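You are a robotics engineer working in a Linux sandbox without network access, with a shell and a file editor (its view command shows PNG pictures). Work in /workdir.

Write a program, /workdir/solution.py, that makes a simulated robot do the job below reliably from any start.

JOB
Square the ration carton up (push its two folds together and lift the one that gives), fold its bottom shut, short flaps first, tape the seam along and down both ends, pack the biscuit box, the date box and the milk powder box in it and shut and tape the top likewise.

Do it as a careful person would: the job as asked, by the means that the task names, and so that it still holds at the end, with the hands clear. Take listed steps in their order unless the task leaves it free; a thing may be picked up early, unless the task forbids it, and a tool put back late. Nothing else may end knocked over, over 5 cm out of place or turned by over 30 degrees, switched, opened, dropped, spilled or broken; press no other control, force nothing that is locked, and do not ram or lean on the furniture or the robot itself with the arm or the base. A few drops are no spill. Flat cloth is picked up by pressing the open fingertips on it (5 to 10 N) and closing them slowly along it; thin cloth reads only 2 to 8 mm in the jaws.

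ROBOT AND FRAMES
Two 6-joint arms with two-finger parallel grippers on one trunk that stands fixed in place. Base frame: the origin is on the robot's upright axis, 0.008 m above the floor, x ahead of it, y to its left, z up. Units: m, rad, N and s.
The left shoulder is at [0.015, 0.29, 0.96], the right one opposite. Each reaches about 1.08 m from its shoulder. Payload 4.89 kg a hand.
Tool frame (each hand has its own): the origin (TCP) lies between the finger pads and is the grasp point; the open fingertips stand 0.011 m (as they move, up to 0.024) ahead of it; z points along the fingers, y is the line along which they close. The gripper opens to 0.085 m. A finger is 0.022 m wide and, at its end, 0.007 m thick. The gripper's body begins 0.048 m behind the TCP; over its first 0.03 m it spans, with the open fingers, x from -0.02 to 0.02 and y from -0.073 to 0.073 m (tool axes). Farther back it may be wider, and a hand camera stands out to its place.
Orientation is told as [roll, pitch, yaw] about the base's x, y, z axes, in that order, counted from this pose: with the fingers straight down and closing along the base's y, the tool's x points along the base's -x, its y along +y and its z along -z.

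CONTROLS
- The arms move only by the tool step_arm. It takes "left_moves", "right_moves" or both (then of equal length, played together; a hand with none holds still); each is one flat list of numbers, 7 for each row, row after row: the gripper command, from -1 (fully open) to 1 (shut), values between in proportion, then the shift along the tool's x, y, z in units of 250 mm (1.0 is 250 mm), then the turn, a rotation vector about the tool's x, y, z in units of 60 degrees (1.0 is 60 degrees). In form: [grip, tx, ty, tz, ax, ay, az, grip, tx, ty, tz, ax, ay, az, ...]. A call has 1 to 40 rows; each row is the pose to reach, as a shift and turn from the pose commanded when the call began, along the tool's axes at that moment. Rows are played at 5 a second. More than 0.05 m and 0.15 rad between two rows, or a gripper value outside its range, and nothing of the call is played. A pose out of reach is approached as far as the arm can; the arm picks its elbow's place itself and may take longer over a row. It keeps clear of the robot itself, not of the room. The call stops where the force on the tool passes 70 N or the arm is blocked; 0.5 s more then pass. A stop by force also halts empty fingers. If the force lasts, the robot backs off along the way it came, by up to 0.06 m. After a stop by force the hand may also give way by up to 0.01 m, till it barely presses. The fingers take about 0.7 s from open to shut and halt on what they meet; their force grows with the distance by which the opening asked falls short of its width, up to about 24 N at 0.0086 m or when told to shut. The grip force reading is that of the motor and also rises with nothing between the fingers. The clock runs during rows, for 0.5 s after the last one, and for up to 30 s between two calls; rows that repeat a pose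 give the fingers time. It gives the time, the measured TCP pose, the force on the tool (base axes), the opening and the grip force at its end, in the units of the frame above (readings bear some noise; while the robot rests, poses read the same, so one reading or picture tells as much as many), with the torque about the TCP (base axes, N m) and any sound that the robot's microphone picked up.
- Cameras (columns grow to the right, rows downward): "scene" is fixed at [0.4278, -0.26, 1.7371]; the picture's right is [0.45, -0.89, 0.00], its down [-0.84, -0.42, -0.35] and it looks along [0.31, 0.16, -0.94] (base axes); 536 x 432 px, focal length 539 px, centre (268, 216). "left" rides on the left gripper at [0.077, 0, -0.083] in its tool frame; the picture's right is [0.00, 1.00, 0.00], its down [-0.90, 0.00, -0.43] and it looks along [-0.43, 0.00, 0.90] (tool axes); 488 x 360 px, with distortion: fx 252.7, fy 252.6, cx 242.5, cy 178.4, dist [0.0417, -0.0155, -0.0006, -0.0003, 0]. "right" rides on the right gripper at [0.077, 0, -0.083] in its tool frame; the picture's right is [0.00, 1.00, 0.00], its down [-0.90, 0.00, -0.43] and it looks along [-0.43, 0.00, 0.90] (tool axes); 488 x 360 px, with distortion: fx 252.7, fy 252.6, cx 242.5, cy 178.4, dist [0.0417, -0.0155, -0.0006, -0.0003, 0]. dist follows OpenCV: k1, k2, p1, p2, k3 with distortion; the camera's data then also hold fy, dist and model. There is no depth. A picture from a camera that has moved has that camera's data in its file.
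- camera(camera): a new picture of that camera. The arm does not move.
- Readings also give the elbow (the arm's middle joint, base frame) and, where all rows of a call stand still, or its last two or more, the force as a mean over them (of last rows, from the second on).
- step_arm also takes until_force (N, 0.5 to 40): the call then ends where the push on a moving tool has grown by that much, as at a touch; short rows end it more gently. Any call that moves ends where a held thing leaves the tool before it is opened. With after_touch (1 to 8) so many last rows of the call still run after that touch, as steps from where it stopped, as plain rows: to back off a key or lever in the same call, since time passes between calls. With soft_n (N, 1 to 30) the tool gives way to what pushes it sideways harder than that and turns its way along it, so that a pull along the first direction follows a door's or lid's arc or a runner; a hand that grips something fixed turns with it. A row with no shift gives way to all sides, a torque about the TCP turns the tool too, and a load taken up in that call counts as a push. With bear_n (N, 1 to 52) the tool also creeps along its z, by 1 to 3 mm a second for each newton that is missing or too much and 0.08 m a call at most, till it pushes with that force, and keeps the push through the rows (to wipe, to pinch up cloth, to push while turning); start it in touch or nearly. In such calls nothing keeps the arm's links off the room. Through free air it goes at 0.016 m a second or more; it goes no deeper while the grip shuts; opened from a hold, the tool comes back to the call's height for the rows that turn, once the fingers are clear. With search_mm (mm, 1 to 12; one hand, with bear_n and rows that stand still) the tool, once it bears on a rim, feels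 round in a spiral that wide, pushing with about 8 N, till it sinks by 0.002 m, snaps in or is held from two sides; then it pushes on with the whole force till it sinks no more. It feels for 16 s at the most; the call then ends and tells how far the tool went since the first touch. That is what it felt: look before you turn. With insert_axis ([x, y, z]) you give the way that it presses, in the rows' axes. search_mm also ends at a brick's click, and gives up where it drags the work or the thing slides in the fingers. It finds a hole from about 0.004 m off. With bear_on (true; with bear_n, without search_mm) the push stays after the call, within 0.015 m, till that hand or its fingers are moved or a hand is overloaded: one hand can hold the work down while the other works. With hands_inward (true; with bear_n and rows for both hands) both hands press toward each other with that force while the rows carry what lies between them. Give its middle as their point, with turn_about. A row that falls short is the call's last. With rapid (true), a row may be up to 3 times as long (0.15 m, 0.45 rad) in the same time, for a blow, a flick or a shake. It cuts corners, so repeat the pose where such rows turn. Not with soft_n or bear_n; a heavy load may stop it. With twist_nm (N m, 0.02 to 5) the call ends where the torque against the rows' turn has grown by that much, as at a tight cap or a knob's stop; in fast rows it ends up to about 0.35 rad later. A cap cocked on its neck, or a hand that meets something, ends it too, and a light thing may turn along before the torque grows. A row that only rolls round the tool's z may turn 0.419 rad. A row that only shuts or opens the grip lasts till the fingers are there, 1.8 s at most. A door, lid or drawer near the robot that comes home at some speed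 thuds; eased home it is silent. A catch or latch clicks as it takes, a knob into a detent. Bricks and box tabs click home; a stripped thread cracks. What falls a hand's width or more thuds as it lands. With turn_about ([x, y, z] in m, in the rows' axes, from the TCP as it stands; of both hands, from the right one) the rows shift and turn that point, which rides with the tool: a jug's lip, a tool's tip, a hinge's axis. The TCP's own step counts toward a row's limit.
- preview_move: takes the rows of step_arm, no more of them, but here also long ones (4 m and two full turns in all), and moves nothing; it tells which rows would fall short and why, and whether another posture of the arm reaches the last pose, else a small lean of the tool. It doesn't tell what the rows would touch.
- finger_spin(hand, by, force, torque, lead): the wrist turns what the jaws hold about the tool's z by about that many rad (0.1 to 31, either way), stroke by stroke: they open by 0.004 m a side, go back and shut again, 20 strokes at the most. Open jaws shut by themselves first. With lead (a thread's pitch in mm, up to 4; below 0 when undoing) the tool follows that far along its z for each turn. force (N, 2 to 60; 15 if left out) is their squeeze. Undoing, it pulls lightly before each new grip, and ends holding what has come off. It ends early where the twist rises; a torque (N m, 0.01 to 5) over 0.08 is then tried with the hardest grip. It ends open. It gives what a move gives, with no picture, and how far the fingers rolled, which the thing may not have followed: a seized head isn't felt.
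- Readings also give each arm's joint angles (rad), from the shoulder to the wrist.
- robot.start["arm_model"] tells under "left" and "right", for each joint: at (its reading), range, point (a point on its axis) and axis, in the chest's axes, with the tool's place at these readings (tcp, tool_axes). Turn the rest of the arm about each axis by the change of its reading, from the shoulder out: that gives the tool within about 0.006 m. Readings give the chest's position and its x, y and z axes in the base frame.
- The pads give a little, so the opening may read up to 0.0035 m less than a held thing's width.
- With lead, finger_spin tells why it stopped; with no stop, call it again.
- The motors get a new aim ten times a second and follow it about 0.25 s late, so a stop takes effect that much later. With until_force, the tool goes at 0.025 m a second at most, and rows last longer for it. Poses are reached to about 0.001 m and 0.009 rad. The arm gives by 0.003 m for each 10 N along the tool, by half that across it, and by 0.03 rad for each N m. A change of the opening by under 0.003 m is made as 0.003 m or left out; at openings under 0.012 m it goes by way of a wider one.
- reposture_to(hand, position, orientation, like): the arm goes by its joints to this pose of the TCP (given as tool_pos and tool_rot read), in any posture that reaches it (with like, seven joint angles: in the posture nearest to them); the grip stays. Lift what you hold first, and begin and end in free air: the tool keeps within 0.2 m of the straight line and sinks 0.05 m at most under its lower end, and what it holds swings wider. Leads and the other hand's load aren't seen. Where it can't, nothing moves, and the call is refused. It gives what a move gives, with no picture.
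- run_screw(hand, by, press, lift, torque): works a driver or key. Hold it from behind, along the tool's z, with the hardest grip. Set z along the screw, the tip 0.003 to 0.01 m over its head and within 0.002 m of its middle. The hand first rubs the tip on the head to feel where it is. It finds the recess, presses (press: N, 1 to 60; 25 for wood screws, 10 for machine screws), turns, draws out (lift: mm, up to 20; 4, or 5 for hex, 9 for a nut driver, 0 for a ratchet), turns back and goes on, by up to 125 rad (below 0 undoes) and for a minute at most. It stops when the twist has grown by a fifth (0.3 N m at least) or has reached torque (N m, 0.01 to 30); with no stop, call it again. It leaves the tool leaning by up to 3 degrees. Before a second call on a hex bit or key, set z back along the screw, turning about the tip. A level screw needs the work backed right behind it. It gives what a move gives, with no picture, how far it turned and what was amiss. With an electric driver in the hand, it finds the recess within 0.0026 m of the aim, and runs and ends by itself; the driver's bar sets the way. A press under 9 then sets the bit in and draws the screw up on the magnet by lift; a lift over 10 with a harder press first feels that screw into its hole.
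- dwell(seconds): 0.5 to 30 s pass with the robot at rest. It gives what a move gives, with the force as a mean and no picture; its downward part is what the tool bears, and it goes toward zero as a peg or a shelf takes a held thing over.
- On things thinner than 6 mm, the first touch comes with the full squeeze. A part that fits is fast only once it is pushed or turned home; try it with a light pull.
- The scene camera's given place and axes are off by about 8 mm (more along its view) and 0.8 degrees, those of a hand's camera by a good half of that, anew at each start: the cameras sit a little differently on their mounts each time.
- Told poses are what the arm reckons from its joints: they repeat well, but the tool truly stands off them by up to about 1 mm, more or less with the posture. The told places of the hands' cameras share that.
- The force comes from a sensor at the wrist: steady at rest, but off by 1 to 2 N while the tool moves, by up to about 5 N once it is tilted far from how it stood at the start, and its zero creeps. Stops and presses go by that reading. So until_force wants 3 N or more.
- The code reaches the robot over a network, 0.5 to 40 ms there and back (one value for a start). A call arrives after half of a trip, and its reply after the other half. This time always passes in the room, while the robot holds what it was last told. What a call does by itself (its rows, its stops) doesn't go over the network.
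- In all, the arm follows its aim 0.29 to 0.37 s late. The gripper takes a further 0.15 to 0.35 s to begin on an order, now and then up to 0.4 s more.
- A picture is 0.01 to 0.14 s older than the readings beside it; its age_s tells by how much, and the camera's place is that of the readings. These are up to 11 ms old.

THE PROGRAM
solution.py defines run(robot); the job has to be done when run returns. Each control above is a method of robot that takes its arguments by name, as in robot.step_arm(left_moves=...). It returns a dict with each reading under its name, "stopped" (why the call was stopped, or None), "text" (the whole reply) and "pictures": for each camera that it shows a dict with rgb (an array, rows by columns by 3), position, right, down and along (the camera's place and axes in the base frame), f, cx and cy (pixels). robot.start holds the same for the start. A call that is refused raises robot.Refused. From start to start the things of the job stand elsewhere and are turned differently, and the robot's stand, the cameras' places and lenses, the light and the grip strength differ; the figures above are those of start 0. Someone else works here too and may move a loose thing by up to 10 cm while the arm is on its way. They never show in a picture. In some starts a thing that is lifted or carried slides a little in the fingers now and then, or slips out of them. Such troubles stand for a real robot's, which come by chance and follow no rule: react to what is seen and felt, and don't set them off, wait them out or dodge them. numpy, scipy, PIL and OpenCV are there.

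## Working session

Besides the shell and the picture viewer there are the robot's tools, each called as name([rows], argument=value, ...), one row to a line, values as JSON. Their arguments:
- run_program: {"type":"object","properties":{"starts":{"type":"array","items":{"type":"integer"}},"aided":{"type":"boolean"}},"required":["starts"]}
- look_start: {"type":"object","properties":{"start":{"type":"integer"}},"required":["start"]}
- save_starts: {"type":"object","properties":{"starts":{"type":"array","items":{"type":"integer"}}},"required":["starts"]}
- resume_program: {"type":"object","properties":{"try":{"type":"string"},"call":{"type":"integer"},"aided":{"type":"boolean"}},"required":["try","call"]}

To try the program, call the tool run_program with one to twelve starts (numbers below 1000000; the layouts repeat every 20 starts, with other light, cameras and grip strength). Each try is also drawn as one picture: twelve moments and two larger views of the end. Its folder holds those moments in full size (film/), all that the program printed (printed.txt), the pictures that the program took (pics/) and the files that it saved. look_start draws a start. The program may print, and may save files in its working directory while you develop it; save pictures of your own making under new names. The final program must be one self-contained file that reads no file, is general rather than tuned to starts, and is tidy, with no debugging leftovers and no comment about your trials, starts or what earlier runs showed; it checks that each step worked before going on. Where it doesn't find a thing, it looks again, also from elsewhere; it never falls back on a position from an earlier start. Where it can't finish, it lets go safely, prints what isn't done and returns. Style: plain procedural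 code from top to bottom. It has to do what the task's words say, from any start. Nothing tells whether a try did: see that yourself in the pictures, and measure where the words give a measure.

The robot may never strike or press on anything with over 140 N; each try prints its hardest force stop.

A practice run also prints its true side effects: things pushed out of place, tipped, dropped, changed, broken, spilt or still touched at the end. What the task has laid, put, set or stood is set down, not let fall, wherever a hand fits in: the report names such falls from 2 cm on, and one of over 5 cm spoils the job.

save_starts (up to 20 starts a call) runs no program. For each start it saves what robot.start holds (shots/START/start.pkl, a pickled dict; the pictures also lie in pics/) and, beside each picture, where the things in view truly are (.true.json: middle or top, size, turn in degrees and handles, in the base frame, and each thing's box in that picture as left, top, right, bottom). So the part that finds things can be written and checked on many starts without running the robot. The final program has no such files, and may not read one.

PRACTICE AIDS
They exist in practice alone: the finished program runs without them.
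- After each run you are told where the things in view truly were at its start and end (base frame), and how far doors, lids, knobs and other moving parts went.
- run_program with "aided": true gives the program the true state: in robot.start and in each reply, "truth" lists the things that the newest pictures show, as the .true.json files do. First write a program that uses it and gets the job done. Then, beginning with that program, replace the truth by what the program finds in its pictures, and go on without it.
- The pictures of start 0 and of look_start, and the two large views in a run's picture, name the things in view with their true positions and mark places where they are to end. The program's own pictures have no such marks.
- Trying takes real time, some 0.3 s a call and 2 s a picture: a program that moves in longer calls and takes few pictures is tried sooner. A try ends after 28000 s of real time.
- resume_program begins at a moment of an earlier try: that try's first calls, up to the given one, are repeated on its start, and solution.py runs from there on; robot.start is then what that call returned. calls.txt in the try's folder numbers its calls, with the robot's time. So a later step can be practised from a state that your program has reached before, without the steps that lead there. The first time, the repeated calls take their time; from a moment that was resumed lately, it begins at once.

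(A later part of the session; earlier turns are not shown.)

```bash
cd /workdir && ls && wc -l p1.py p2.py p3.py && cat p1.py
```

```text
__pycache__
dev.py
e.py
e1.py
e10.py
e11.py
e12.py
e13.py
e14.py
e2.py
e3.py
e4.py
e5.py
e6.py
e7.py
e8.py
e9.py
ed.py
fake.py
fk.sh
keep.py
last.sh
lg.sh
lib0.py
log.txt
mc.py
mk.sh
mont.py
off.py
ortho.py
p1.bak
p1.py
p2.bak
p2.py
p3.bak
p3.py
peek.py
pics
probe.py
runs
shots
sl.sh
solution.py
st.py
st2.py
start0
t.py
t1.py
t10.py
t11.py
t12.py
t13.py
t14.py
t15.py
t16.py
t17.py
t18.py
t19.py
t2.py
t20.py
t21.py
t22.py
t23.py
t24.py
t25.py
t3.py
t4.py
t5.py
t6.py
t7.py
t8.py
t9.py
v
vc.py
vp.py
x_drop.py
x_fine.py
x_sq.py
  623 p1.py
  236 p2.py
  659 p3.py
 1518 total
"""Square the ration carton up, shut and tape its bottom, pack three boxes, shut and tape its top.

A pose is a pair (TCP position, matrix of the tool's axes). A thing on the table is a block:
a dict of its foot's middle 'at', the level direction 'axis' of its length, and its 'size'.
"""
import collections
import contextlib
import itertools
import re

import cv2
import numpy as np
from scipy.optimize import minimize
from scipy.spatial.transform import Rotation

UP = np.array([0.0, 0.0, 1.0])
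SIDE = {'left': -1.0, 'right': 1.0}
JOINT_RANGE = np.array([[-2.967, 2.967], [-1.658, 1.954], [0.2, 2.85], [-1.151, 4.764], [0.2, 2.94], [-3.054, 3.054]])
CAMERA_ON_TOOL = np.array([0.077, 0.0, -0.083])
ROUGH_TABLE_HEIGHT = 0.74
REAR_LIMIT = -0.21  # furniture may stand right behind the robot

# The carton: half lengths between its walls, and its outline in each way that it stands.
HALF_LENGTH, HALF_WIDTH, HALF_BOARD = 0.122, 0.087, 0.002
FLAT = (0.414, 0.272, 0.008)
TUBE = (0.248, 0.268, 0.177)
BOTTOM_OPEN = (0.248, 0.178, 0.271)
BOTTOM_SHUT = (0.248, 0.178, 0.189)
ON_END = (0.186, 0.178, 0.247)
TOP_OPEN = (0.248, 0.178, 0.187)
TOP_SHUT = (0.248, 0.178, 0.106)
BOXES = {'biscuit box': (0.12, 0.05, 0.036), 'date box': (0.09, 0.054, 0.032), 'milk powder box': (0.11, 0.052, 0.04)}
LEAFLET = (0.42, 0.193, 0.265)

# The tape gun's axes: toward its roller, toward its roll, along the roll's axle. Places count from the roller.
GUN_SIZE = (0.307, 0.125, 0.058)
GUN_MIDDLE = np.array([-0.1415, 0.0505, -0.029])
GUN_HUB = np.array([-0.1065, 0.0595, 0.025])
GUN_HANDLE = np.array([-0.232, 0.033, 0.0])
GUN_SPINE = np.array([[0, 0, 0], [-0.28, 0.033, 0], GUN_HUB * [1, 1, 0], GUN_MIDDLE * [1, 1, 0]])
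GUN_UPRIGHT, GUN_LEANING = -5, 55

# How far the fingers slant toward the gun's roller: at best, and at least for taping. In a steeper hold the gun may sag.
BEST_SLANT, LEAST_SLANT = 48, 36

# The gun rests on its side plate or, after a fall, heeled over by 90 or 180 degrees. For each of these:
# where it is gripped, how wide it is there, and at what heel it is set down again.
GUN_GRIP = {0: np.array([-0.192, 0.033, 0.003]), 90: np.array([-0.118, 0.027, -0.002]), 180: np.array([-0.204, 0.033, 0.0])}
GUN_GRIP_WIDTH = {0: 0.022, 90: 0.052, 180: 0.022}
GUN_RIGHTED_TO = {0: 0, 90: 40, 180: 95}

S = {}
THINGS = {}


# ---------------------------------------------------------------- geometry

def unit(v):
    return np.asarray(v, float) / np.linalg.norm(v)


def level(v):
    return unit([v[0], v[1], 0.0])


def turn(axis, degrees):
    return Rotation.from_rotvec(unit(axis) * np.radians(degrees)).as_matrix()


def heading(degrees):
    return np.array([np.cos(np.radians(degrees)), np.sin(np.radians(degrees)), 0.0])


def leftward(v):
    return np.array([-v[1], v[0], 0.0])


def angle_from(a, b):
    return np.degrees(np.arctan2(leftward(a) @ b, a @ b))


def lean(toward, degrees):
    """Straight down, leant toward a level direction."""
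    return -UP * np.cos(np.radians(degrees)) + level(toward) * np.sin(np.radians(degrees))


def frame(z, y):
    z = unit(z)
    y = unit(y - z * (y @ z))
    return np.column_stack([np.cross(y, z), y, z])


def placed(point, axes, local):
    """The pose that puts this point of the tool at a point of the room."""
    return point - axes @ np.array(local, float), axes


def shifted(pose, by):
    return pose[0] + by, pose[1]


def resting(point, axes, normal, opening=0.0):
    """The pose with the fingertips just touching a plane, their middle over the point."""
    n = np.abs(axes.T @ normal)
    return placed(point + normal * (0.011 * n[0] + (opening / 2 + 0.007) * n[1]), axes, [0, 0, 0.024])


def block(at, axis, size):
    return {'at': np.array([at[0], at[1], S['table']]), 'axis': axis, 'size': size}


def block_axes(thing):
    return np.column_stack([thing['axis'], leftward(thing['axis']), UP])


def footprint(thing):
    grid = np.array(list(itertools.product(np.linspace(-0.5, 0.5, 9), np.linspace(-0.5, 0.5, 7), [0])))
    return thing['at'] + (grid * thing['size']) @ block_axes(thing).T


def distance(points, thing):
    """How far points lie outside a block; below zero inside it. The leaflet's face leans back from its foot."""
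    local = (points - thing['at']) @ block_axes(thing)
    length, width, height = thing['size']
    beyond = np.stack([abs(local[..., 0]) - length / 2, abs(local[..., 1]) - width / 2, local[..., 2] - height], -1)
    outside = np.linalg.norm(np.maximum(beyond, 0), axis=-1) + np.minimum(beyond.max(-1), 0)
    if thing['size'] == LEAFLET:
        return np.maximum(outside, 0.5 * local[..., 2] - 0.866 * (local[..., 1] + width / 2))
    return outside


def obstacles(*left_out):
    return [thing for name, thing in THINGS.items() if name not in (*left_out, *S['load'].values())]


def gun_hold(slant, slide=0.0, heel=0):
    """The tool's pose in the axes of the gun that it holds."""
    return GUN_GRIP[heel] + [slide, 0, 0], turn(heading(0), heel) @ frame(lean(heading(0), slant), heading(-90))


def on_held_gun(points, pose, hold):
    """Where points of the gun are in the room."""
    return pose[0] + (points - hold[0]) @ hold[1] @ pose[1].T


# ---------------------------------------------------------------- the arms' reach and bulk

def other(hand):
    return 'left' if hand == 'right' else 'right'


def shoulder(hand):
    return np.array([0.06, -0.42 * SIDE[hand], 0.96])


def joints(hand, pose):
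    """The joint angles for a pose in the arm's usual posture, or None."""
    side, z = SIDE[hand], pose[1][:, 2]
    wrist = pose[0] - 0.242 * z - shoulder(hand)
    radius = np.hypot(wrist[0], wrist[1])
    if radius < 0.16:
        return None
    swing = np.arctan2(wrist[1], wrist[0]) - side * np.arcsin(0.134 / radius)
    ahead = heading(np.degrees(swing))
    link = unit(np.cross(z, leftward(ahead)))
    out, up = (wrist - 0.1 * link) @ ahead, wrist[2] - 0.1 * link[2]
    cosine = (out ** 2 + up ** 2 - 0.425 ** 2 - 0.392 ** 2) / (2 * 0.425 * 0.392)
    if abs(cosine) > 1:
        return None
    elbow = np.arccos(cosine)
    lift = np.arctan2(out, up) - np.arctan2(0.392 * np.sin(elbow), 0.425 + 0.392 * cosine)
    bend = (lift + elbow + np.arctan2(link[2], link @ ahead) + 1.33) % (2 * np.pi) - 1.33
    tilt = np.arccos(np.clip(side * z @ leftward(ahead), -1, 1))
    roll = side * np.arctan2(np.cross(-link, pose[1][:, 0]) @ z, -link @ pose[1][:, 0])
    return np.array([side * swing, lift, elbow, bend, tilt, roll])


def balls(a, b, radius, count):
    return np.column_stack([np.linspace(a, b, count), np.full(count, radius)])


def arm_balls(hand, pose, load=None):
    """The arm, and the fingers or their load if named, as rows of x, y, z, radius; None out of reach."""
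    q = joints(hand, pose)
    if q is None:
        return None
    p, (x, y, z) = pose[0], pose[1].T
    ahead = heading(np.degrees(SIDE[hand] * q[0]))
    aside = SIDE[hand] * leftward(ahead)
    elbow = shoulder(hand) + 0.425 * (np.sin(q[1]) * ahead + np.cos(q[1]) * UP)
    forearm = elbow + 0.392 * (np.sin(q[1] + q[2]) * ahead + np.cos(q[1] + q[2]) * UP)
    camera = p + pose[1] @ CAMERA_ON_TOOL
    parts = [balls(shoulder(hand) + 0.138 * aside, elbow + 0.138 * aside, 0.055, 8), balls(elbow, forearm, 0.042, 9),
             balls(forearm - 0.013 * aside, forearm + 0.134 * aside, 0.046, 4),
             balls(p - 0.262 * z, p - 0.11 * z, 0.046, 5),
             balls(p - 0.055 * z - 0.05 * y, p - 0.055 * z + 0.05 * y, 0.022, 4), balls(camera, camera, 0.02, 1)]
    if load:
        parts.append(balls(p + 0.005 * z - 0.04 * y, p + 0.005 * z + 0.04 * y, 0.015, 4))
    if load in BOXES:
        parts.append(balls(p - 0.04 * x, p + 0.04 * x, 0.035, 3))
    if load == 'tape gun':
        places = on_held_gun(GUN_SPINE, pose, S['hold'])
        parts += [balls(places[0], places[1], 0.028, 8), balls(places[2], places[2], 0.062, 1)]
    return np.vstack(parts)


def arms_apart(a, b):
    """The gap between two arms. The robot keeps a wider berth around their upper links."""
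    gaps = np.linalg.norm(a[:, None, :3] - b[None, :, :3], axis=2) - a[:, None, 3] - b[None, :, 3]
    return min(gaps.min() + 0.01, gaps[:8].min() - 0.025, gaps[:, :8].min() - 0.025)


def room(hand, pose, load=None, others=(), other_arm=None):
    """The arm's least distance from its joints' limits, itself, the table, the robot's stand and mast and the others."""
    arm = arm_balls(hand, pose, load)
    if arm is None:
        return -1.0
    points, q = arm[:, :3], joints(hand, pose)
    gaps = [points[:, 2] - S['table'], points[:, 0] - REAR_LIMIT, np.maximum(points[:, 0] - 0.18, points[:, 2] - 0.82),
            np.hypot(points[:, 0] + 0.13, points[:, 1]) - 0.08, *(distance(points, thing) for thing in others)]
    from_pillar = np.linalg.norm(np.maximum(points[16] - shoulder(hand), [-1, -1, 0])) - 0.157
    least = min((np.min(gaps, axis=0) - arm[:, 3]).min(), from_pillar, arms_apart(arm[:8], arm[21:31]) - 0.017,
                0.1 * q[2] ** 2, 0.3 * min(*(q - JOINT_RANGE[:, 0]), *(JOINT_RANGE[:, 1] - q)))
    return least if other_arm is None else min(least, arms_apart(arm, other_arm))


# ---------------------------------------------------------------- moving

def require(condition, trouble):
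    if not condition:
        raise RuntimeError(trouble)


def measured(hand):
    reply = S['reply']
    axes = Rotation.from_euler('xyz', reply[hand + '_tool_rot']).as_matrix() @ np.diag([-1.0, 1.0, -1.0])
    return np.array(reply[hand + '_tool_pos']), axes


def tare(*hands):
    for hand in hands:
        S['zero'][hand] = np.array(S['reply'][hand + '_wrist_force'])


def push(ways):
    """How hard the hands push along their ways, over their last reading in free air."""
    return np.mean([(S['zero'][hand] - S['reply'][hand + '_wrist_force']) @ way for hand, way in ways.items()])


def rows(hand, poses):
    start, axes = S[hand]
    numbers = []
    for position, orientation in poses:
        numbers += [1 - 2 * S['opening'][hand] / 0.085, *(axes.T @ (position - start) / 0.25),
                    *(Rotation.from_matrix(axes.T @ orientation).as_rotvec() / np.radians(60))]
    return [float(number) for number in numbers]


def play(paths, until_force=None):
    """Move each hand through its list of poses. Tells whether a touch ended the move."""
    options = {'until_force': until_force} if until_force else {}
    done = 0
    while done < len(next(iter(paths.values()))):
        part = {hand: poses[done:done + 40] for hand, poses in paths.items()}
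        reply = S['reply'] = S['robot'].step_arm(**{hand + '_moves': rows(hand, part[hand]) for hand in part}, **options)
        S['heard'].update(re.findall(r'\w+', ' '.join(re.findall(r'heard: (.*)', reply['text']))))
        stop = reply['stopped']
        for hand in SIDE:
            if stop or hand + ' hand out of reach' in reply['text']:
                S[hand] = measured(hand)
            elif hand in part:
                S[hand] = part[hand][-1]
        if not stop:
            require(all(np.linalg.norm(S[h][0] - part[h][-1][0]) < 0.01 for h in part), 'a pose was out of reach')
            done += 40
        elif 'left the tool' in stop:
            done += max(int(re.search(r'row (\d+)', stop).group(1)) - 2, 0)
        else:
            require(until_force and 'limit' not in stop and 'blocked' not in stop, stop)
            return True
        for hand, load in S['load'].items():
            if load and not holding(hand):
                S['load'][hand] = None
                raise RuntimeError('the %s slipped out of the fingers' % load)
    return False


def holding(hand):
    width, force = S['reply'][hand + '_grip_width'], S['reply'][hand + '_gripper_force']
    return force > 2 if S['opening'][hand] > 0 else width > 0.0015


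def move(goals, step=0.04, until_force=None):
    """Move each hand straight to its pose, by at most this step a row."""
    turns = {hand: Rotation.from_matrix(S[hand][1].T @ goal[1]).as_rotvec() for hand, goal in goals.items()}
    count = 1 + int(max(max(np.linalg.norm(goals[h][0] - S[h][0]) / step, np.linalg.norm(turns[h]) / 0.13) for h in goals))
    return play({h: [(S[h][0] + (goals[h][0] - S[h][0]) * t, S[h][1] @ Rotation.from_rotvec(turns[h] * t).as_matrix())
                     for t in np.arange(1, count + 1) / count] for h in goals}, until_force)


def nudge(shifts, step=0.04, until_force=None):
    return move({hand: shifted(S[hand], by) for hand, by in shifts.items()}, step, until_force)


def approach(goals):
    require(not move(goals, 0.005, 7), 'the fingers met something on their way')


def grip(openings):
    S['opening'].update(openings)
    play({hand: [S[hand]] for hand in openings})


def touch_down(hand, depth, force=4):
    return nudge({hand: -depth * UP}, 0.002, force)


def press(ways, force, reach=0.025):
    """Creep the hands along their ways till they push with this force."""
    gone = 0.0
    for _ in range(25):
        missing = force - push(ways)
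        if abs(missing) < 0.7 + 0.06 * force:
            return
        step = np.clip(missing * 0.00035, -0.005, 0.005)
        gone += step
        require(abs(gone) < reach, 'a hand did not find the surface that it was to press on')
        nudge({hand: way * step for hand, way in ways.items()}, 0.002)
    raise RuntimeError('what a hand presses on keeps giving way')


def leg(hand, start, goal):
    """Poses on a straight line, with the last joint rolling evenly within its range."""
    ends = joints(hand, start), joints(hand, goal)
    if ends[0] is None or ends[1] is None:
        return None
    pivot = np.cross(start[1][:, 2], goal[1][:, 2]) + 1e-9
    tilt = np.arctan2(np.linalg.norm(pivot), start[1][:, 2] @ goal[1][:, 2])
    spin = tilt + abs(ends[1][5] - ends[0][5]) + abs(ends[1][0] - ends[0][0])
    count = 1 + int(max(np.linalg.norm(goal[0] - start[0]) / 0.035, spin / 0.11))
    poses = [start]
    for t in np.arange(1, count + 1) / count:
        position, axes = start[0] + (goal[0] - start[0]) * t, turn(pivot, np.degrees(tilt) * t) @ start[1]
        q = joints(hand, (position, axes))
        if q is None:
            return None
        axes = axes @ turn(UP, np.degrees(SIDE[hand] * (ends[0][5] + (ends[1][5] - ends[0][5]) * t - q[5])))
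        if Rotation.from_matrix(poses[-1][1].T @ axes).magnitude() > 0.148:
            return None
        poses.append((position, axes))
    return poses[1:]


def home(hand):
    return np.array([0.42, -0.05 - 0.5 * SIDE[hand], 1.2]), frame(-UP, heading(90))


def surroundings(hand):
    idle = other(hand)
    return S['load'][hand] or 'fingers', obstacles(), arm_balls(idle, S[idle], S['load'][idle] or 'fingers')


def go(hand, goal):
    """Travel through free air, by the first of some routes that keeps clear of everything."""
    start, around = S[hand], surroundings(hand)
    wanted = min(0.03, room(hand, start, *around), room(hand, goal, *around)) - 0.004
    routes = [[]]
    for back, height in itertools.product((0, 0.06, -0.08), S['table'] + np.array([0.16, 0.26, 0.36, 0.46, 0.56])):
        a, b = (shifted(pose, max(height - pose[0][2], 0.01) * UP + back * level(shoulder(hand) - pose[0])) for pose in (start, goal))
        routes += [[a], [b], [a, b]]
    detours = home(hand), shifted(home(hand), [0.15, 0.25 * SIDE[hand], 0])
    routes += [route[:1] + [detour] + route[1:] for detour in detours for route in routes]
    routes += [[shifted(start, 0.07 * heading(angle))] + route for route in routes[:16] for angle in range(0, 360, 45)]
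    best, best_room = None, min(wanted, 0.0) - 0.004
    for route in routes:
        legs = [leg(hand, a, b) for a, b in zip([start] + route, route + [goal])]
        if all(legs):
            path = sum(legs, [])
            least = min(room(hand, pose, *around) for pose in path)
            if least > best_room:
                best, best_room = path, least
            if least >= wanted:
                break
    require(best, 'no clear way for the %s hand' % hand)
    play({hand: best + [goal]})
    if np.linalg.norm(measured(hand)[0] - goal[0]) > 0.0015:
        S[hand] = measured(hand)[0], goal[1]
        move({hand: goal})


def go_home(*hands):
    for hand in hands:
        if np.linalg.norm(S[hand][0] - home(hand)[0]) > 0.01:
            go(hand, home(hand))


# ---------------------------------------------------------------- seeing

def picture(camera):
    """A new picture, with its brightness and its tint (log red over green, green over blue) freed of the cast."""
    pic = dict(S['robot'].camera(camera=camera)['pictures'][camera])
    pic['position'] = pic['position'] + (measured(camera)[1] if camera in SIDE else np.eye(3)) @ S['mount'][camera]
    logs = np.log(cv2.GaussianBlur(pic['rgb'].astype(np.float32), (0, 0), 0.8) + 8)
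    tint = logs[..., :2] - logs[..., 1:]
    if camera not in S['cast']:
        lit = tint[(pic['rgb'].max(2) > 50) & (pic['rgb'].max(2) < 245)]
        S['cast'][camera] = np.zeros(2)
        for spread in (0.25, 0.12, 0.08):
            S['cast'][camera] = np.median(lit[np.linalg.norm(lit - S['cast'][camera], axis=1) < spread], axis=0)
    pic['tint'], pic['light'] = tint - S['cast'][camera], logs[..., 0].copy()
    return pic


def project(pic, points):
    d = points - pic['position']
    depth = np.maximum(d @ pic['along'], 1e-3)
    x, y = d @ pic['right'] / depth, d @ pic['down'] / depth
    if 'dist' in pic:
        k1, k2, p1, p2, k3 = pic['dist']
        r2 = np.minimum(x * x + y * y, 2.5)
        radial = 1 + r2 * (k1 + r2 * (k2 + r2 * k3))
        x, y = x * radial + 2 * p1 * x * y + p2 * (r2 + 2 * x * x), y * radial + p1 * (r2 + 2 * y * y) + 2 * p2 * x * y
    return pic['f'] * x + pic['cx'], pic.get('fy', pic['f']) * y + pic['cy']


def sample(pic, image, points, outside=0.0):
    """The image's values where a two-way array of points shows in the picture."""
    u, v = (np.clip(w, -9, 9999).astype(np.float32) for w in project(pic, points))
    return cv2.remap(image.astype(np.float32), u, v, cv2.INTER_LINEAR, borderValue=outside)


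def plane(middle, axis, half, cell):
    """A level grid of points; its columns run along the axis."""
    marks = np.arange(-int(half / cell), int(half / cell) + 1) * cell
    return middle + marks[None, :, None] * axis + marks[:, None, None] * leftward(axis)


def colour(pic, name):
    """Where the picture has a thing's colour, from 0 to 1. A box's white label counts as the box."""
    a, b = pic['tint'][..., 0], pic['tint'][..., 1]
    if name == 'carton':
        return np.clip((a + b - 0.16) / 0.2, 0, 1) * ((b < 2.8 * a) & (b > 0.6 * a))
    if name == 'tape gun':
        return (a > 0.25) & (b < 0.45 * a)
    mask = {'biscuit box': (b > 0.42) & (b > 3 * abs(a)), 'date box': (a < -0.15) & (b > 0.1),
            'milk powder box': (a < -0.12) & (b < -0.2) & (b < 0.45 * a - 0.1)}[name].astype(np.uint8)
    mask = cv2.morphologyEx(mask, cv2.MORPH_CLOSE, np.ones((5, 5), np.uint8))
    for contour in cv2.findContours(mask, cv2.RETR_EXTERNAL, cv2.CHAIN_APPROX_SIMPLE)[0]:
        cv2.fillConvexPoly(mask, cv2.convexHull(contour), 1)
    return mask


def ring_contrast(cover, length, width, ring):
    """At each cell, the cover just inside a rectangle about it less the cover just outside. Sizes are in cells."""
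    shapes = [(2 * round(length / 2) + 1 + 2 * more, 2 * round(width / 2) + 1 + 2 * more) for more in (-ring, 0, ring)]
    sums = [cv2.boxFilter(cover, -1, shape, normalize=False, borderType=cv2.BORDER_CONSTANT) for shape in shapes]
    areas = np.prod(shapes, axis=1)
    return (sums[1] - sums[0]) / (areas[1] - areas[0]) - (sums[2] - sums[1]) / (areas[2] - areas[1])


def fit_outline(pic, mask, guess, reach, spread, heights):
    """The block near the guess whose outline at these heights fits the mask best, with a 'fit' from 0 to 1."""
    length, width, _ = guess['size']
    coarse = min(width / 10, 0.008)
    best = guess
    for ring, within, angles, slacks in ((2, reach, np.arange(-spread, spread + 1, 5), [0]),
                                         (10, 2 * coarse, np.arange(-4, 4.1, 0.5) if spread else [0], range(-6, 7, 2))):
        around, best, cell = best, {'fit': -np.inf}, 2 * coarse / ring
        for angle in angles:
            axis = turn(UP, angle) @ around['axis']
            points = plane(block(around['at'], axis, None)['at'], axis, within + length / 2 + 4 * coarse, cell)
            cover = np.min([sample(pic, mask, points + height * UP, 0.5) for height in heights], axis=0)
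            cover = cv2.GaussianBlur(cover, (0, 0), 0.2 * ring)
            beyond = np.linalg.norm((points - around['at'])[..., :2], axis=-1) > within
            for slack in slacks:
                fit = ring_contrast(cover, length / cell + slack, width / cell + slack, ring) - beyond
                peak = np.unravel_index(fit.argmax(), fit.shape)
                if fit[peak] > best['fit']:
                    best = dict(block(points[peak], axis, guess['size']), fit=fit[peak])
    return best


def silhouette(pic, foot, rise):
    """Where the picture would show a body with this foot and these rising edges, from 0 to 1."""
    corners = np.column_stack(project(pic, np.vstack([footprint(foot), footprint(foot) + rise])))
    hull = cv2.convexHull((16 * np.clip(corners, -2000, 2000)).astype(np.int32))
    return cv2.fillConvexPoly(np.zeros(pic['light'].shape, np.uint8), hull, 255, cv2.LINE_AA, 4) / 255


def see_walls(pics, guess):
    """The carton on its side, from its silhouettes: the wall that it lies on, and the angle of the two that rise."""
    masks = [colour(pic, 'carton') - 0.4 for pic in pics]

    def floor(x, y, angle):
        return block(guess['at'] + [x, y, 0], turn(UP, angle) @ guess['axis'], TUBE)

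    def misfit(numbers):
        tube = floor(*numbers[:3])
        rise = -0.175 * lean(tube['axis'], numbers[3] - 90)
        return -sum((silhouette(pic, tube, rise) * mask).sum() for pic, mask in zip(pics, masks))

    starts = [np.array([0, 0, 0, wall]) + np.eye(5, 4) * [0.03, 0.03, 6, 10] for wall in range(15, 170, 30)]
    fits = [minimize(misfit, start[-1], method='Nelder-Mead', options={'initial_simplex': start, 'xatol': 0.05, 'fatol': 2})
            for start in starts]
    best = min(fits, key=lambda fit: fit.fun)
    require(best.fun < -0.08 * masks[0].size, 'the carton cannot be made out')
    return floor(*best.x[:3]), best.x[3]


def see_gun(pic, near, reach):
    """The gun, from the red hub of its roll and its red handle."""
    mask, height = colour(pic, 'tape gun'), GUN_HUB[2] - GUN_MIDDLE[2]
    hub = fit_outline(pic, mask, block(near, heading(0), (0.068, 0.068, height)), reach, 0, [height])
    angles = np.arange(0, 360, 0.5)
    grid = GUN_HANDLE - GUN_HUB + list(itertools.product(np.linspace(-0.04, 0.05, 10), np.linspace(-0.014, 0.014, 9), [0]))
    cover = sample(pic, mask, np.array([hub['at'] + height * UP + grid @ turn(UP, a).T for a in angles])).mean(1)
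    weights = np.maximum(cover - 0.5 * cover.max(), 1e-9) * (np.cos(np.radians(angles - angles[cover.argmax()])) > 0.9)
    gun = block(hub['at'], unit(weights @ [heading(a) for a in angles]), GUN_SIZE)
    gun['at'] += block_axes(gun) @ ((GUN_MIDDLE - GUN_HUB) * [1, 1, 0])
    return dict(gun, heel=0, fit=min(hub['fit'] + 0.1, cover.max()))


def see_fallen_gun(pic, near, reach):
    """The gun on edge or upside down, from its red handle and from where its brown roll shows."""
    handle = fit_outline(pic, colour(pic, 'tape gun'), block(near, heading(0), (0.112, 0.027, 0.04)), reach, 90, [0.035])
    arc = np.array([heading(angle) for angle in range(-150, -29, 10)])
    on_edge = 90, 0.086, 0, 0.13, 0.053 * arc @ turn(heading(0), 90) + [0.035, 0, 0.053]
    upside_down = 180, 0.097, -0.0175, 0.065, 0.046 * arc + [0.035, -0.009, 0.05]
    guns = []
    for axis, (heel, ahead, aside, height, roll) in itertools.product((handle['axis'], -handle['axis']), (on_edge, upside_down)):
        gun = block(handle['at'] + ahead * axis + aside * leftward(axis), axis, (*GUN_SIZE[:2], height))
        cover = sample(pic, colour(pic, 'carton'), gun['at'] + roll[None] @ block_axes(gun).T).mean()
        guns.append(dict(gun, heel=heel, fit=(handle['fit'] + 0.2) * cover))
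    return max(guns, key=lambda gun: gun['fit'])


def see_hold(pic):
    """The fingers' slant on the gun and how far they have slid along it, from the rim of its red hub; or None."""
    mask = cv2.GaussianBlur(colour(pic, 'tape gun').astype(np.float32), (0, 0), 2)
    circle = np.array([heading(angle) for angle in range(0, 360, 6)])
    rings = np.array([GUN_HUB + [0, aside / 1000, 0] + radius * circle for aside in range(-8, 9) for radius in (0.0337, 0.0367)])
    pose = measured('right')

    def fit(hold):
        covers = sample(pic, mask, on_held_gun(rings, pose, gun_hold(*hold)), 0.5).mean(1)
        return max(covers[::2] - covers[1::2])

    best = max(itertools.product(range(10, 100), np.arange(-30, 31, 2) / 1000), key=fit)
    return best if fit(best) > 0.2 else None


def see_leaflet(pic, guess):
    """The leaflet, from its two rows of four brown drawings on blank paper."""
    columns, lines = np.array([-0.153, -0.051, 0.051, 0.153]), np.array([0.22, 0.635])
    drawings = [*itertools.product([*(columns - 0.028), *(columns + 0.028)], lines),
                *itertools.product(columns, [*(lines - 0.075), *(lines + 0.075)])]
    paper = [*itertools.product(columns, [0.04, 0.42, 0.85]), *itertools.product([-0.25, -0.21, -0.102, 0, 0.102, 0.21, 0.25], lines)]
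    carton = silhouette(pic, THINGS['carton'], THINGS['carton']['size'][2] * UP)
    mask = cv2.GaussianBlur(np.clip(pic['tint'].min(2) / 0.15, 0, 1) * (1 - carton), (0, 0), 2)
    feet = plane(guess['at'] - LEAFLET[1] / 2 * leftward(guess['axis']), guess['axis'], 0.25, 0.005)
    best = {'fit': -np.inf}
    for angle in np.arange(-40, 41, 1.5):
        axis = turn(UP, angle) @ guess['axis']
        slope = 0.15 * leftward(axis) + LEAFLET[2] * UP
        brown, blank = (np.mean([sample(pic, mask, feet + x * axis + v * slope) for x, v in spots], axis=0)
                        for spots in (drawings, paper))
        fit = 1.3 * (brown - blank)
        if fit.max() > best['fit']:
            foot = feet[np.unravel_index(fit.argmax(), fit.shape)]
            best = dict(block(foot + LEAFLET[1] / 2 * leftward(axis), axis, LEAFLET), fit=fit.max())
    return best


def see(pic, name, guess, reach):
    """The thing as this picture shows it within reach of the guess, or None."""
    height = guess['size'][2]
    if name == 'tape gun':
        found = see_gun(pic, guess['at'], reach + 0.04)
        if found['fit'] < 0.5:
            found = max(found, see_fallen_gun(pic, guess['at'], reach + 0.1), key=lambda gun: gun['fit'])
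    elif name == 'leaflet':
        found = see_leaflet(pic, guess)
    elif name == 'carton':
        found = fit_outline(pic, colour(pic, name), guess, reach, 60 if guess['size'] == FLAT else 40, [height])
    else:
        found = fit_outline(pic, colour(pic, name), dict(guess, size=BOXES[name]), reach, 90, [0, BOXES[name][2]])
    on_table = 'table top' not in S or distance(found['at'], S['table top']) < 0.05
    return found if found['fit'] > 0.35 and on_table else None


def edge_lengths(pic, points):
    """For each row of a grid on the table, over how many cells a straight edge runs along it and is in view."""
    light = sample(pic, pic['light'], points)
    shown = cv2.erode(sample(pic, np.ones_like(pic['light']), points), np.ones((5, 5))) > 0.99
    across, along = (cv2.blur(cv2.Sobel(light, -1, *order), (9, 1)) / 8 for order in ((0, 1), (1, 0)))
    sharp = abs(across) > 1.6 * cv2.blur(abs(across), (1, 11)) + 0.004
    edge = cv2.dilate((sharp & (abs(across) > 3 * abs(along))).astype(np.uint8), np.ones((2, 1)))
    return (edge * shown).sum(1), shown.sum(1)


def see_table(pics):
    """The table's top as a block: out from the things on it to the first long edge, or as far as it is in view."""
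    cell, half = 0.004, 0.9
    leaflet = THINGS['leaflet']
    middle = (THINGS['carton']['at'] + leaflet['at']) / 2
    places = np.array([thing['at'] for thing in THINGS.values()]) - middle

    def edge(out, width):
        first = (places @ out).max() + 0.02
        marks = np.arange(first, half, cell)
        points = middle + marks[:, None, None] * out + np.arange(-width, width, cell)[None, :, None] * leftward(out)
        lengths = np.array([edge_lengths(pic, points) for pic in pics])
        share = (lengths[:, 0] / np.maximum(lengths[:, 1], 0.3 / cell)).max(0)
        ends = (share > max(0.55, 0.8 * share.max())) | (lengths[:, 1].max(0) < 0.15 / cell) | (marks == marks[-1])
        return share.max(), marks[ends.argmax()]

    turns = [turn(UP, angle) @ leaflet['axis'] for angle in np.arange(-16, 16.1, 0.4)]
    right = max(turns, key=lambda axis: edge(-leftward(axis), 0.45)[0] + edge(leftward(axis), 0.6)[0])
    back = leftward(right)
    to_right, to_left, to_back, to_front = (edge(*way)[1] for way in ((right, 0.25), (-right, 0.25), (back, 0.6), (-back, 0.45)))
    to_back = min(to_back, (footprint(leaflet) @ back).max() - middle @ back)
    centre = middle + right * (to_right - to_left) / 2 + back * (to_back - to_front) / 2
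    return block(centre, right, (to_right + to_left, to_back + to_front, 1.0))
```

```bash
cd /workdir && cat p2.py
```

```text
# ---------------------------------------------------------------- the poses of the job

def viewpoint(hand, thing, axes=None):
    """The hand's camera straight over the thing, or as near to that as the arm reaches, its rows along one of the axes."""
    length, width, height = thing['size']
    eye = thing['at'] + (height + 0.2 + 0.58 * max(width, 0.65 * length)) * UP
    for back in np.arange(0, 0.3, 0.02):
        poses = [placed(eye + back * level(shoulder(hand) - eye), frame(lean(leftward(y), 17), y), CAMERA_ON_TOOL)
                 for y in axes or (thing['axis'], -thing['axis'])]
        poses = [pose for pose in poses if room(hand, pose, *surroundings(hand)) > 0.015]
        if poses:
            return min(poses, key=lambda pose: abs(joints(hand, pose)[5]))
    raise RuntimeError('the %s hand cannot get its camera over the place' % hand)


def flat_pose(hand, flat, out, height, tilt=0):
    """The fingertips' inner edges this far out from the flat carton's middle."""
    outward = SIDE[hand] * flat['axis']
    return placed(flat['at'] + out * outward + height * UP, frame(lean(-outward, tilt), -leftward(outward)), [-0.011, 0, 0.022])


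def fold_pose(hand, flat, angle, push=0.0):
    """The left fingers at the fold that stays; the right ones at the fold that rises, then on the wall under it."""
    if hand == 'left':
        return flat_pose(hand, flat, FLAT[0] / 2 - push, 0.0015, np.interp(angle, [35, 70], [0, 20]))
    out = np.interp(angle, [90, 100], [0.17, 0.15]) * np.cos(np.radians(angle))
    height = np.interp(angle, [50, 90], [0.17, 0.155]) * np.sin(np.radians(angle)) - np.interp(angle, [90, 135], [0.006, 0])
    return flat_pose(hand, flat, FLAT[0] / 2 - 0.17 + out - push, height)


def pin_pose(flat, out, height):
    """The left fingers in the carton's near mouth, over the flap that lies on the table."""
    inward = leftward(flat['axis'])
    point = flat['at'] - 0.035 * flat['axis'] - out * inward + height * UP
    return placed(point, frame(lean(inward, np.interp(out, [0.12, 0.16], [45, 25])), -flat['axis']), [0.011, 0, 0.022])


def roll_pose(hand, middle, across, half, angle):
    """The fingertips on a wall, half a span from the carton's middle, turned about the line between the hands."""
    outward = SIDE[hand] * across
    axes = turn(across, angle) @ frame(lean(-outward, 40), -leftward(outward))
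    return placed(middle + half * outward, axes, [-0.011, 0, 0.019])


def rim(carton):
    """The middle between the creases of the upper short flaps."""
    return carton['at'] + (0.184 if carton['size'] in (BOTTOM_OPEN, BOTTOM_SHUT) else 0.101) * UP


def carry_pose(hand, carton, lift):
    """The fingers around an upright short flap. A standing carton's axis points to the left hand's end."""
    return rim(carton) - SIDE[hand] * HALF_LENGTH * carton['axis'] + (0.068 + lift) * UP, frame(-UP, carton['axis'])


def flap_point(hinge, out, angle, radius, gap):
    """A point over the outer face of a flap that is folded in by this angle, and that face's normal."""
    folding = turn(leftward(out), -angle)
    return hinge + folding @ (radius * UP + (HALF_BOARD + gap) * out), folding @ out


def flap_pose(carton, flap, angle, gap=0.0):
    """The fingers on one of the four flaps, or pinching the near corner of the right one."""
    near, right = carton['axis'], leftward(carton['axis'])
    short, long = rim(carton), rim(carton) + 2 * HALF_BOARD * UP
    if flap == 'near':
        point, normal = flap_point(short + HALF_LENGTH * near, near, angle, np.interp(angle, [0, 90], [0.06, 0.04]), gap)
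        return resting(point, frame(lean(-near, np.interp(angle, [0, 70], [15, 45])), -right), normal)
    if flap == 'far':
        radius = np.interp(angle, [40, 90], [0.068, 0.0795])
        point, _ = flap_point(short - HALF_LENGTH * near - 0.011 * right, -near, angle, radius, gap)
        return placed(point, frame(lean(right, 10), near), [-0.011, -0.0425, 0.011])
    if flap == 'right':
        point, normal = flap_point(long + HALF_WIDTH * right - 0.03 * near, right, angle, 0.06, gap)
        return resting(point, frame(lean(-right, 30), near), normal)
    if flap == 'left':
        radius = np.interp(angle, [40, 90], [0.07, 0.062])
        point, _ = flap_point(long - HALF_WIDTH * right + 0.055 * near, -right, angle, radius, gap)
        return placed(point, frame(lean(-near, 20), -right), [0.011, 0.025, 0.021])
    point, _ = flap_point(long + HALF_WIDTH * right + 0.105 * near, right, angle, 0.075, -HALF_BOARD)
    return placed(point, turn(near, angle) @ frame(lean(-near, 40), -right), [0, 0, gap])


def steady_pose(carton, gap):
    """The left fingers on the shut carton, beside the seam."""
    near, right = carton['axis'], leftward(carton['axis'])
    return resting(rim(carton) + (0.006 + gap) * UP - 0.06 * right + 0.03 * near, frame(lean(right, 40), near), UP)


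def gun_pose(roller, axes, hold):
    return roller + axes @ hold[0], axes @ hold[1]


def lying_gun_pose(gun, grasp, gap=0.0, lift=0.0, righted=False):
    """The fingers on the gun as it rests on the table, or as it is righted there; or this gap short of it."""
    tilt, slant, swivel = grasp
    heel = GUN_RIGHTED_TO[gun['heel']] if righted else gun['heel']
    axes = block_axes(gun) @ turn(heading(0), -heel)
    middle = gun['at'] + (abs(axes[2]) @ GUN_SIZE / 2 + 0.025 * np.radians(abs(tilt)) + lift) * UP
    position, tool = gun_pose(middle - axes @ GUN_SPINE[-1], axes, gun_hold(slant, heel=gun['heel']))
    tool = turn(UP, swivel) @ turn(gun['axis'], tilt) @ tool
    return position + gap * (-tool[:, 2] if heel else UP), tool


def hovering_gun_pose(point, axes):
    """The pose with these axes that holds the gun's middle low over a point of the table."""
    spine = on_held_gun(GUN_SPINE, (np.zeros(3), axes), S['hold'])
    return point - spine[-1] * [1, 1, 0] + (0.085 - spine[:, 2].min()) * UP, axes


def tape_pose(carton, along, height, tilt):
    """The gun's roller this far from the middle of the seam, its handle tilted toward the near end."""
    near = carton['axis']
    forward, axle = lean(-near, tilt), leftward(near)
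    axes = np.column_stack([forward, np.cross(axle, forward), axle])
    return gun_pose(rim(carton) + along * near + (0.006 + height) * UP, axes, S['hold'])


def box_pose(box, tilt, lift):
    """The fingers across a box, a little past its middle, so that it hangs centred under the hand's bulk."""
    point = box['at'] + 0.01 * box['axis'] + (box['size'][2] - 0.008 + lift) * UP
    return point, frame(lean(box['axis'], tilt), leftward(box['axis']))


def berth(carton, size, along):
    """A box lying across the floor of the carton."""
    across = leftward(carton['axis'])
    return {'at': carton['at'] + along * carton['axis'] + 0.008 * across + 0.008 * UP, 'axis': across, 'size': size}


# ---------------------------------------------------------------- choosing places

def grown(thing, by_length, by_width):
    length, width, height = thing['size']
    return dict(thing, size=(length + 2 * by_length, width + 2 * by_width, height))


def clearances(thing, others=(), overhang=0.0):
    """How far a thing stands from the table's edges, the leaflet, the tape gun and each of the others."""
    points = footprint(thing)
    yield overhang - distance(points, S['table top']).max()
    for neighbour in (THINGS['leaflet'], grown(THINGS['tape gun'], 0.02, 0.02), *others):
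        yield distance(points, neighbour).min()


def gun_clearances(gun):
    points = footprint(gun)
    return -distance(points, S['table top']).max(), *(distance(points, thing).min() for thing in obstacles())


def exceed(gaps, margin):
    return all(gap > margin for gap in gaps)


def offset(a, b):
    """How far the ends of a carton have to go from one place to the other."""
    return np.linalg.norm(a['at'] - b['at']) + 0.2 * np.linalg.norm(a['axis'] - b['axis'])


def between(a, b, share):
    axis = turn(UP, share * angle_from(a['axis'], b['axis'])) @ a['axis']
    return block(a['at'] + share * (b['at'] - a['at']), axis, a['size'])


def places_near(thing, step, reach, angles):
    """Places around a thing, the nearest first."""
    marks = np.arange(-reach, reach + step / 2, step)
    axes = [turn(UP, angle) @ thing['axis'] for angle in angles]
    places = [block(thing['at'] + [x, y, 0], axis, thing['size']) for x, y, axis in itertools.product(marks, marks, axes)]
    return sorted(places, key=lambda place: offset(place, thing))


def squaring_poses(flat):
    """The tightest moments from squaring to carrying: the left pose, the right pose and the right hand's load."""
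    tube = block(flat['at'] - HALF_WIDTH * flat['axis'], -flat['axis'], BOTTOM_OPEN)
    for angle in (3, 90, 145):
        yield pin_pose(flat, 0.12, 0.02), fold_pose('right', flat, angle), None
    yield pin_pose(flat, 0.14, 0.033), home('right'), None
    yield pin_pose(flat, 0.165, 0.06), home('right'), None
    yield fold_pose('left', flat, 3), fold_pose('right', flat, 3), None
    for height, angle in ((0.089, 40), (0.136, -50), (0.21, -50)):
        yield *(roll_pose(hand, tube['at'] + height * UP, flat['axis'], 0.16, angle) for hand in SIDE), None
    yield *(carry_pose(hand, tube, 0.07) for hand in SIDE), None


def closing_poses(site):
    """The same for shutting, taping, turning over and packing."""
    for size in (TOP_OPEN, BOTTOM_OPEN):
        carton = dict(site, size=size)
        for height in (-0.053, 0.05):
            yield flap_pose(carton, 'left', 90), tape_pose(carton, -0.149, height, GUN_UPRIGHT), 'tape gun'
        yield flap_pose(carton, 'left', 90), tape_pose(carton, -0.01, 0.012, GUN_UPRIGHT), None
        yield steady_pose(carton, 0), tape_pose(carton, 0.145, -0.05, GUN_LEANING), None
        yield steady_pose(carton, 0), tape_pose(carton, 0.145, 0.012, GUN_UPRIGHT), None
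        yield flap_pose(carton, 'near', 0, 0.02), flap_pose(carton, 'far', 0, 0.02), 'fingers'
        yield flap_pose(carton, 'corner', 0, 0.06), flap_pose(carton, 'far', 90), None
        yield flap_pose(carton, 'corner', 62, 0.06), flap_pose(carton, 'right', 62), None
        yield flap_pose(carton, 'left', 30), flap_pose(carton, 'right', 90), None
        yield *(carry_pose(hand, carton, 0.07) for hand in SIDE), None
    for height, angle in ((0.124, 40), (0.054, -50), (0.21, -50)):
        yield *(roll_pose(hand, site['at'] + height * UP, leftward(site['axis']), 0.13, angle) for hand in SIDE), None
    yield box_pose(berth(site, BOXES['date box'], -0.04), 0, 0), home('right'), None


def site_gaps(site, poses):
    """The gaps that are left around the carton and the arms at a site."""
    fixed = obstacles('carton', *BOXES)
    yield from clearances(site, overhang=0.01)
    for left, right, load in poses(site):
        yield room('left', left, None, fixed)
        yield room('right', right, load, fixed, arm_balls('left', left))
    if site['size'] == FLAT:
        links = arm_balls('left', pin_pose(site, 0.12, 0.004))[:21]
        yield (distance(links[:, :3], dict(site, size=(FLAT[0], *TUBE[1:]))) - links[:, 3]).min()


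def low_parts(site, poses):
    """The patches of the table where the hands come lower than a box is high."""
    parts = np.vstack([arm_balls(hand, pose, load if hand == 'right' and load else 'fingers')
                       for *pair, load in poses(site) for hand, pose in zip(SIDE, pair)])
    return [block(part, site['axis'], (2 * part[3] + 0.01, 2 * part[3] + 0.01, 1.0))
            for part in parts if part[2] - part[3] < S['table'] + 0.055]


def find_site(wish, poses):
    """The place nearest to the wish that leaves ample room for these poses, or else the one that leaves most."""
    best, margin = wish, -0.03
    for step, reach, angles in ((0.02, 0.3, range(-30, 31, 10)), (0.005, 0.03, range(-8, 9, 2))):
        for site in places_near(best, step, reach, angles):
            if exceed(site_gaps(site, poses), margin + 0.001):
                best, margin = site, min(site_gaps(site, poses))
                if margin > 0.022:
                    return best
    require(margin > -0.005, 'there is no room on the table to work on the carton')
    return best
```

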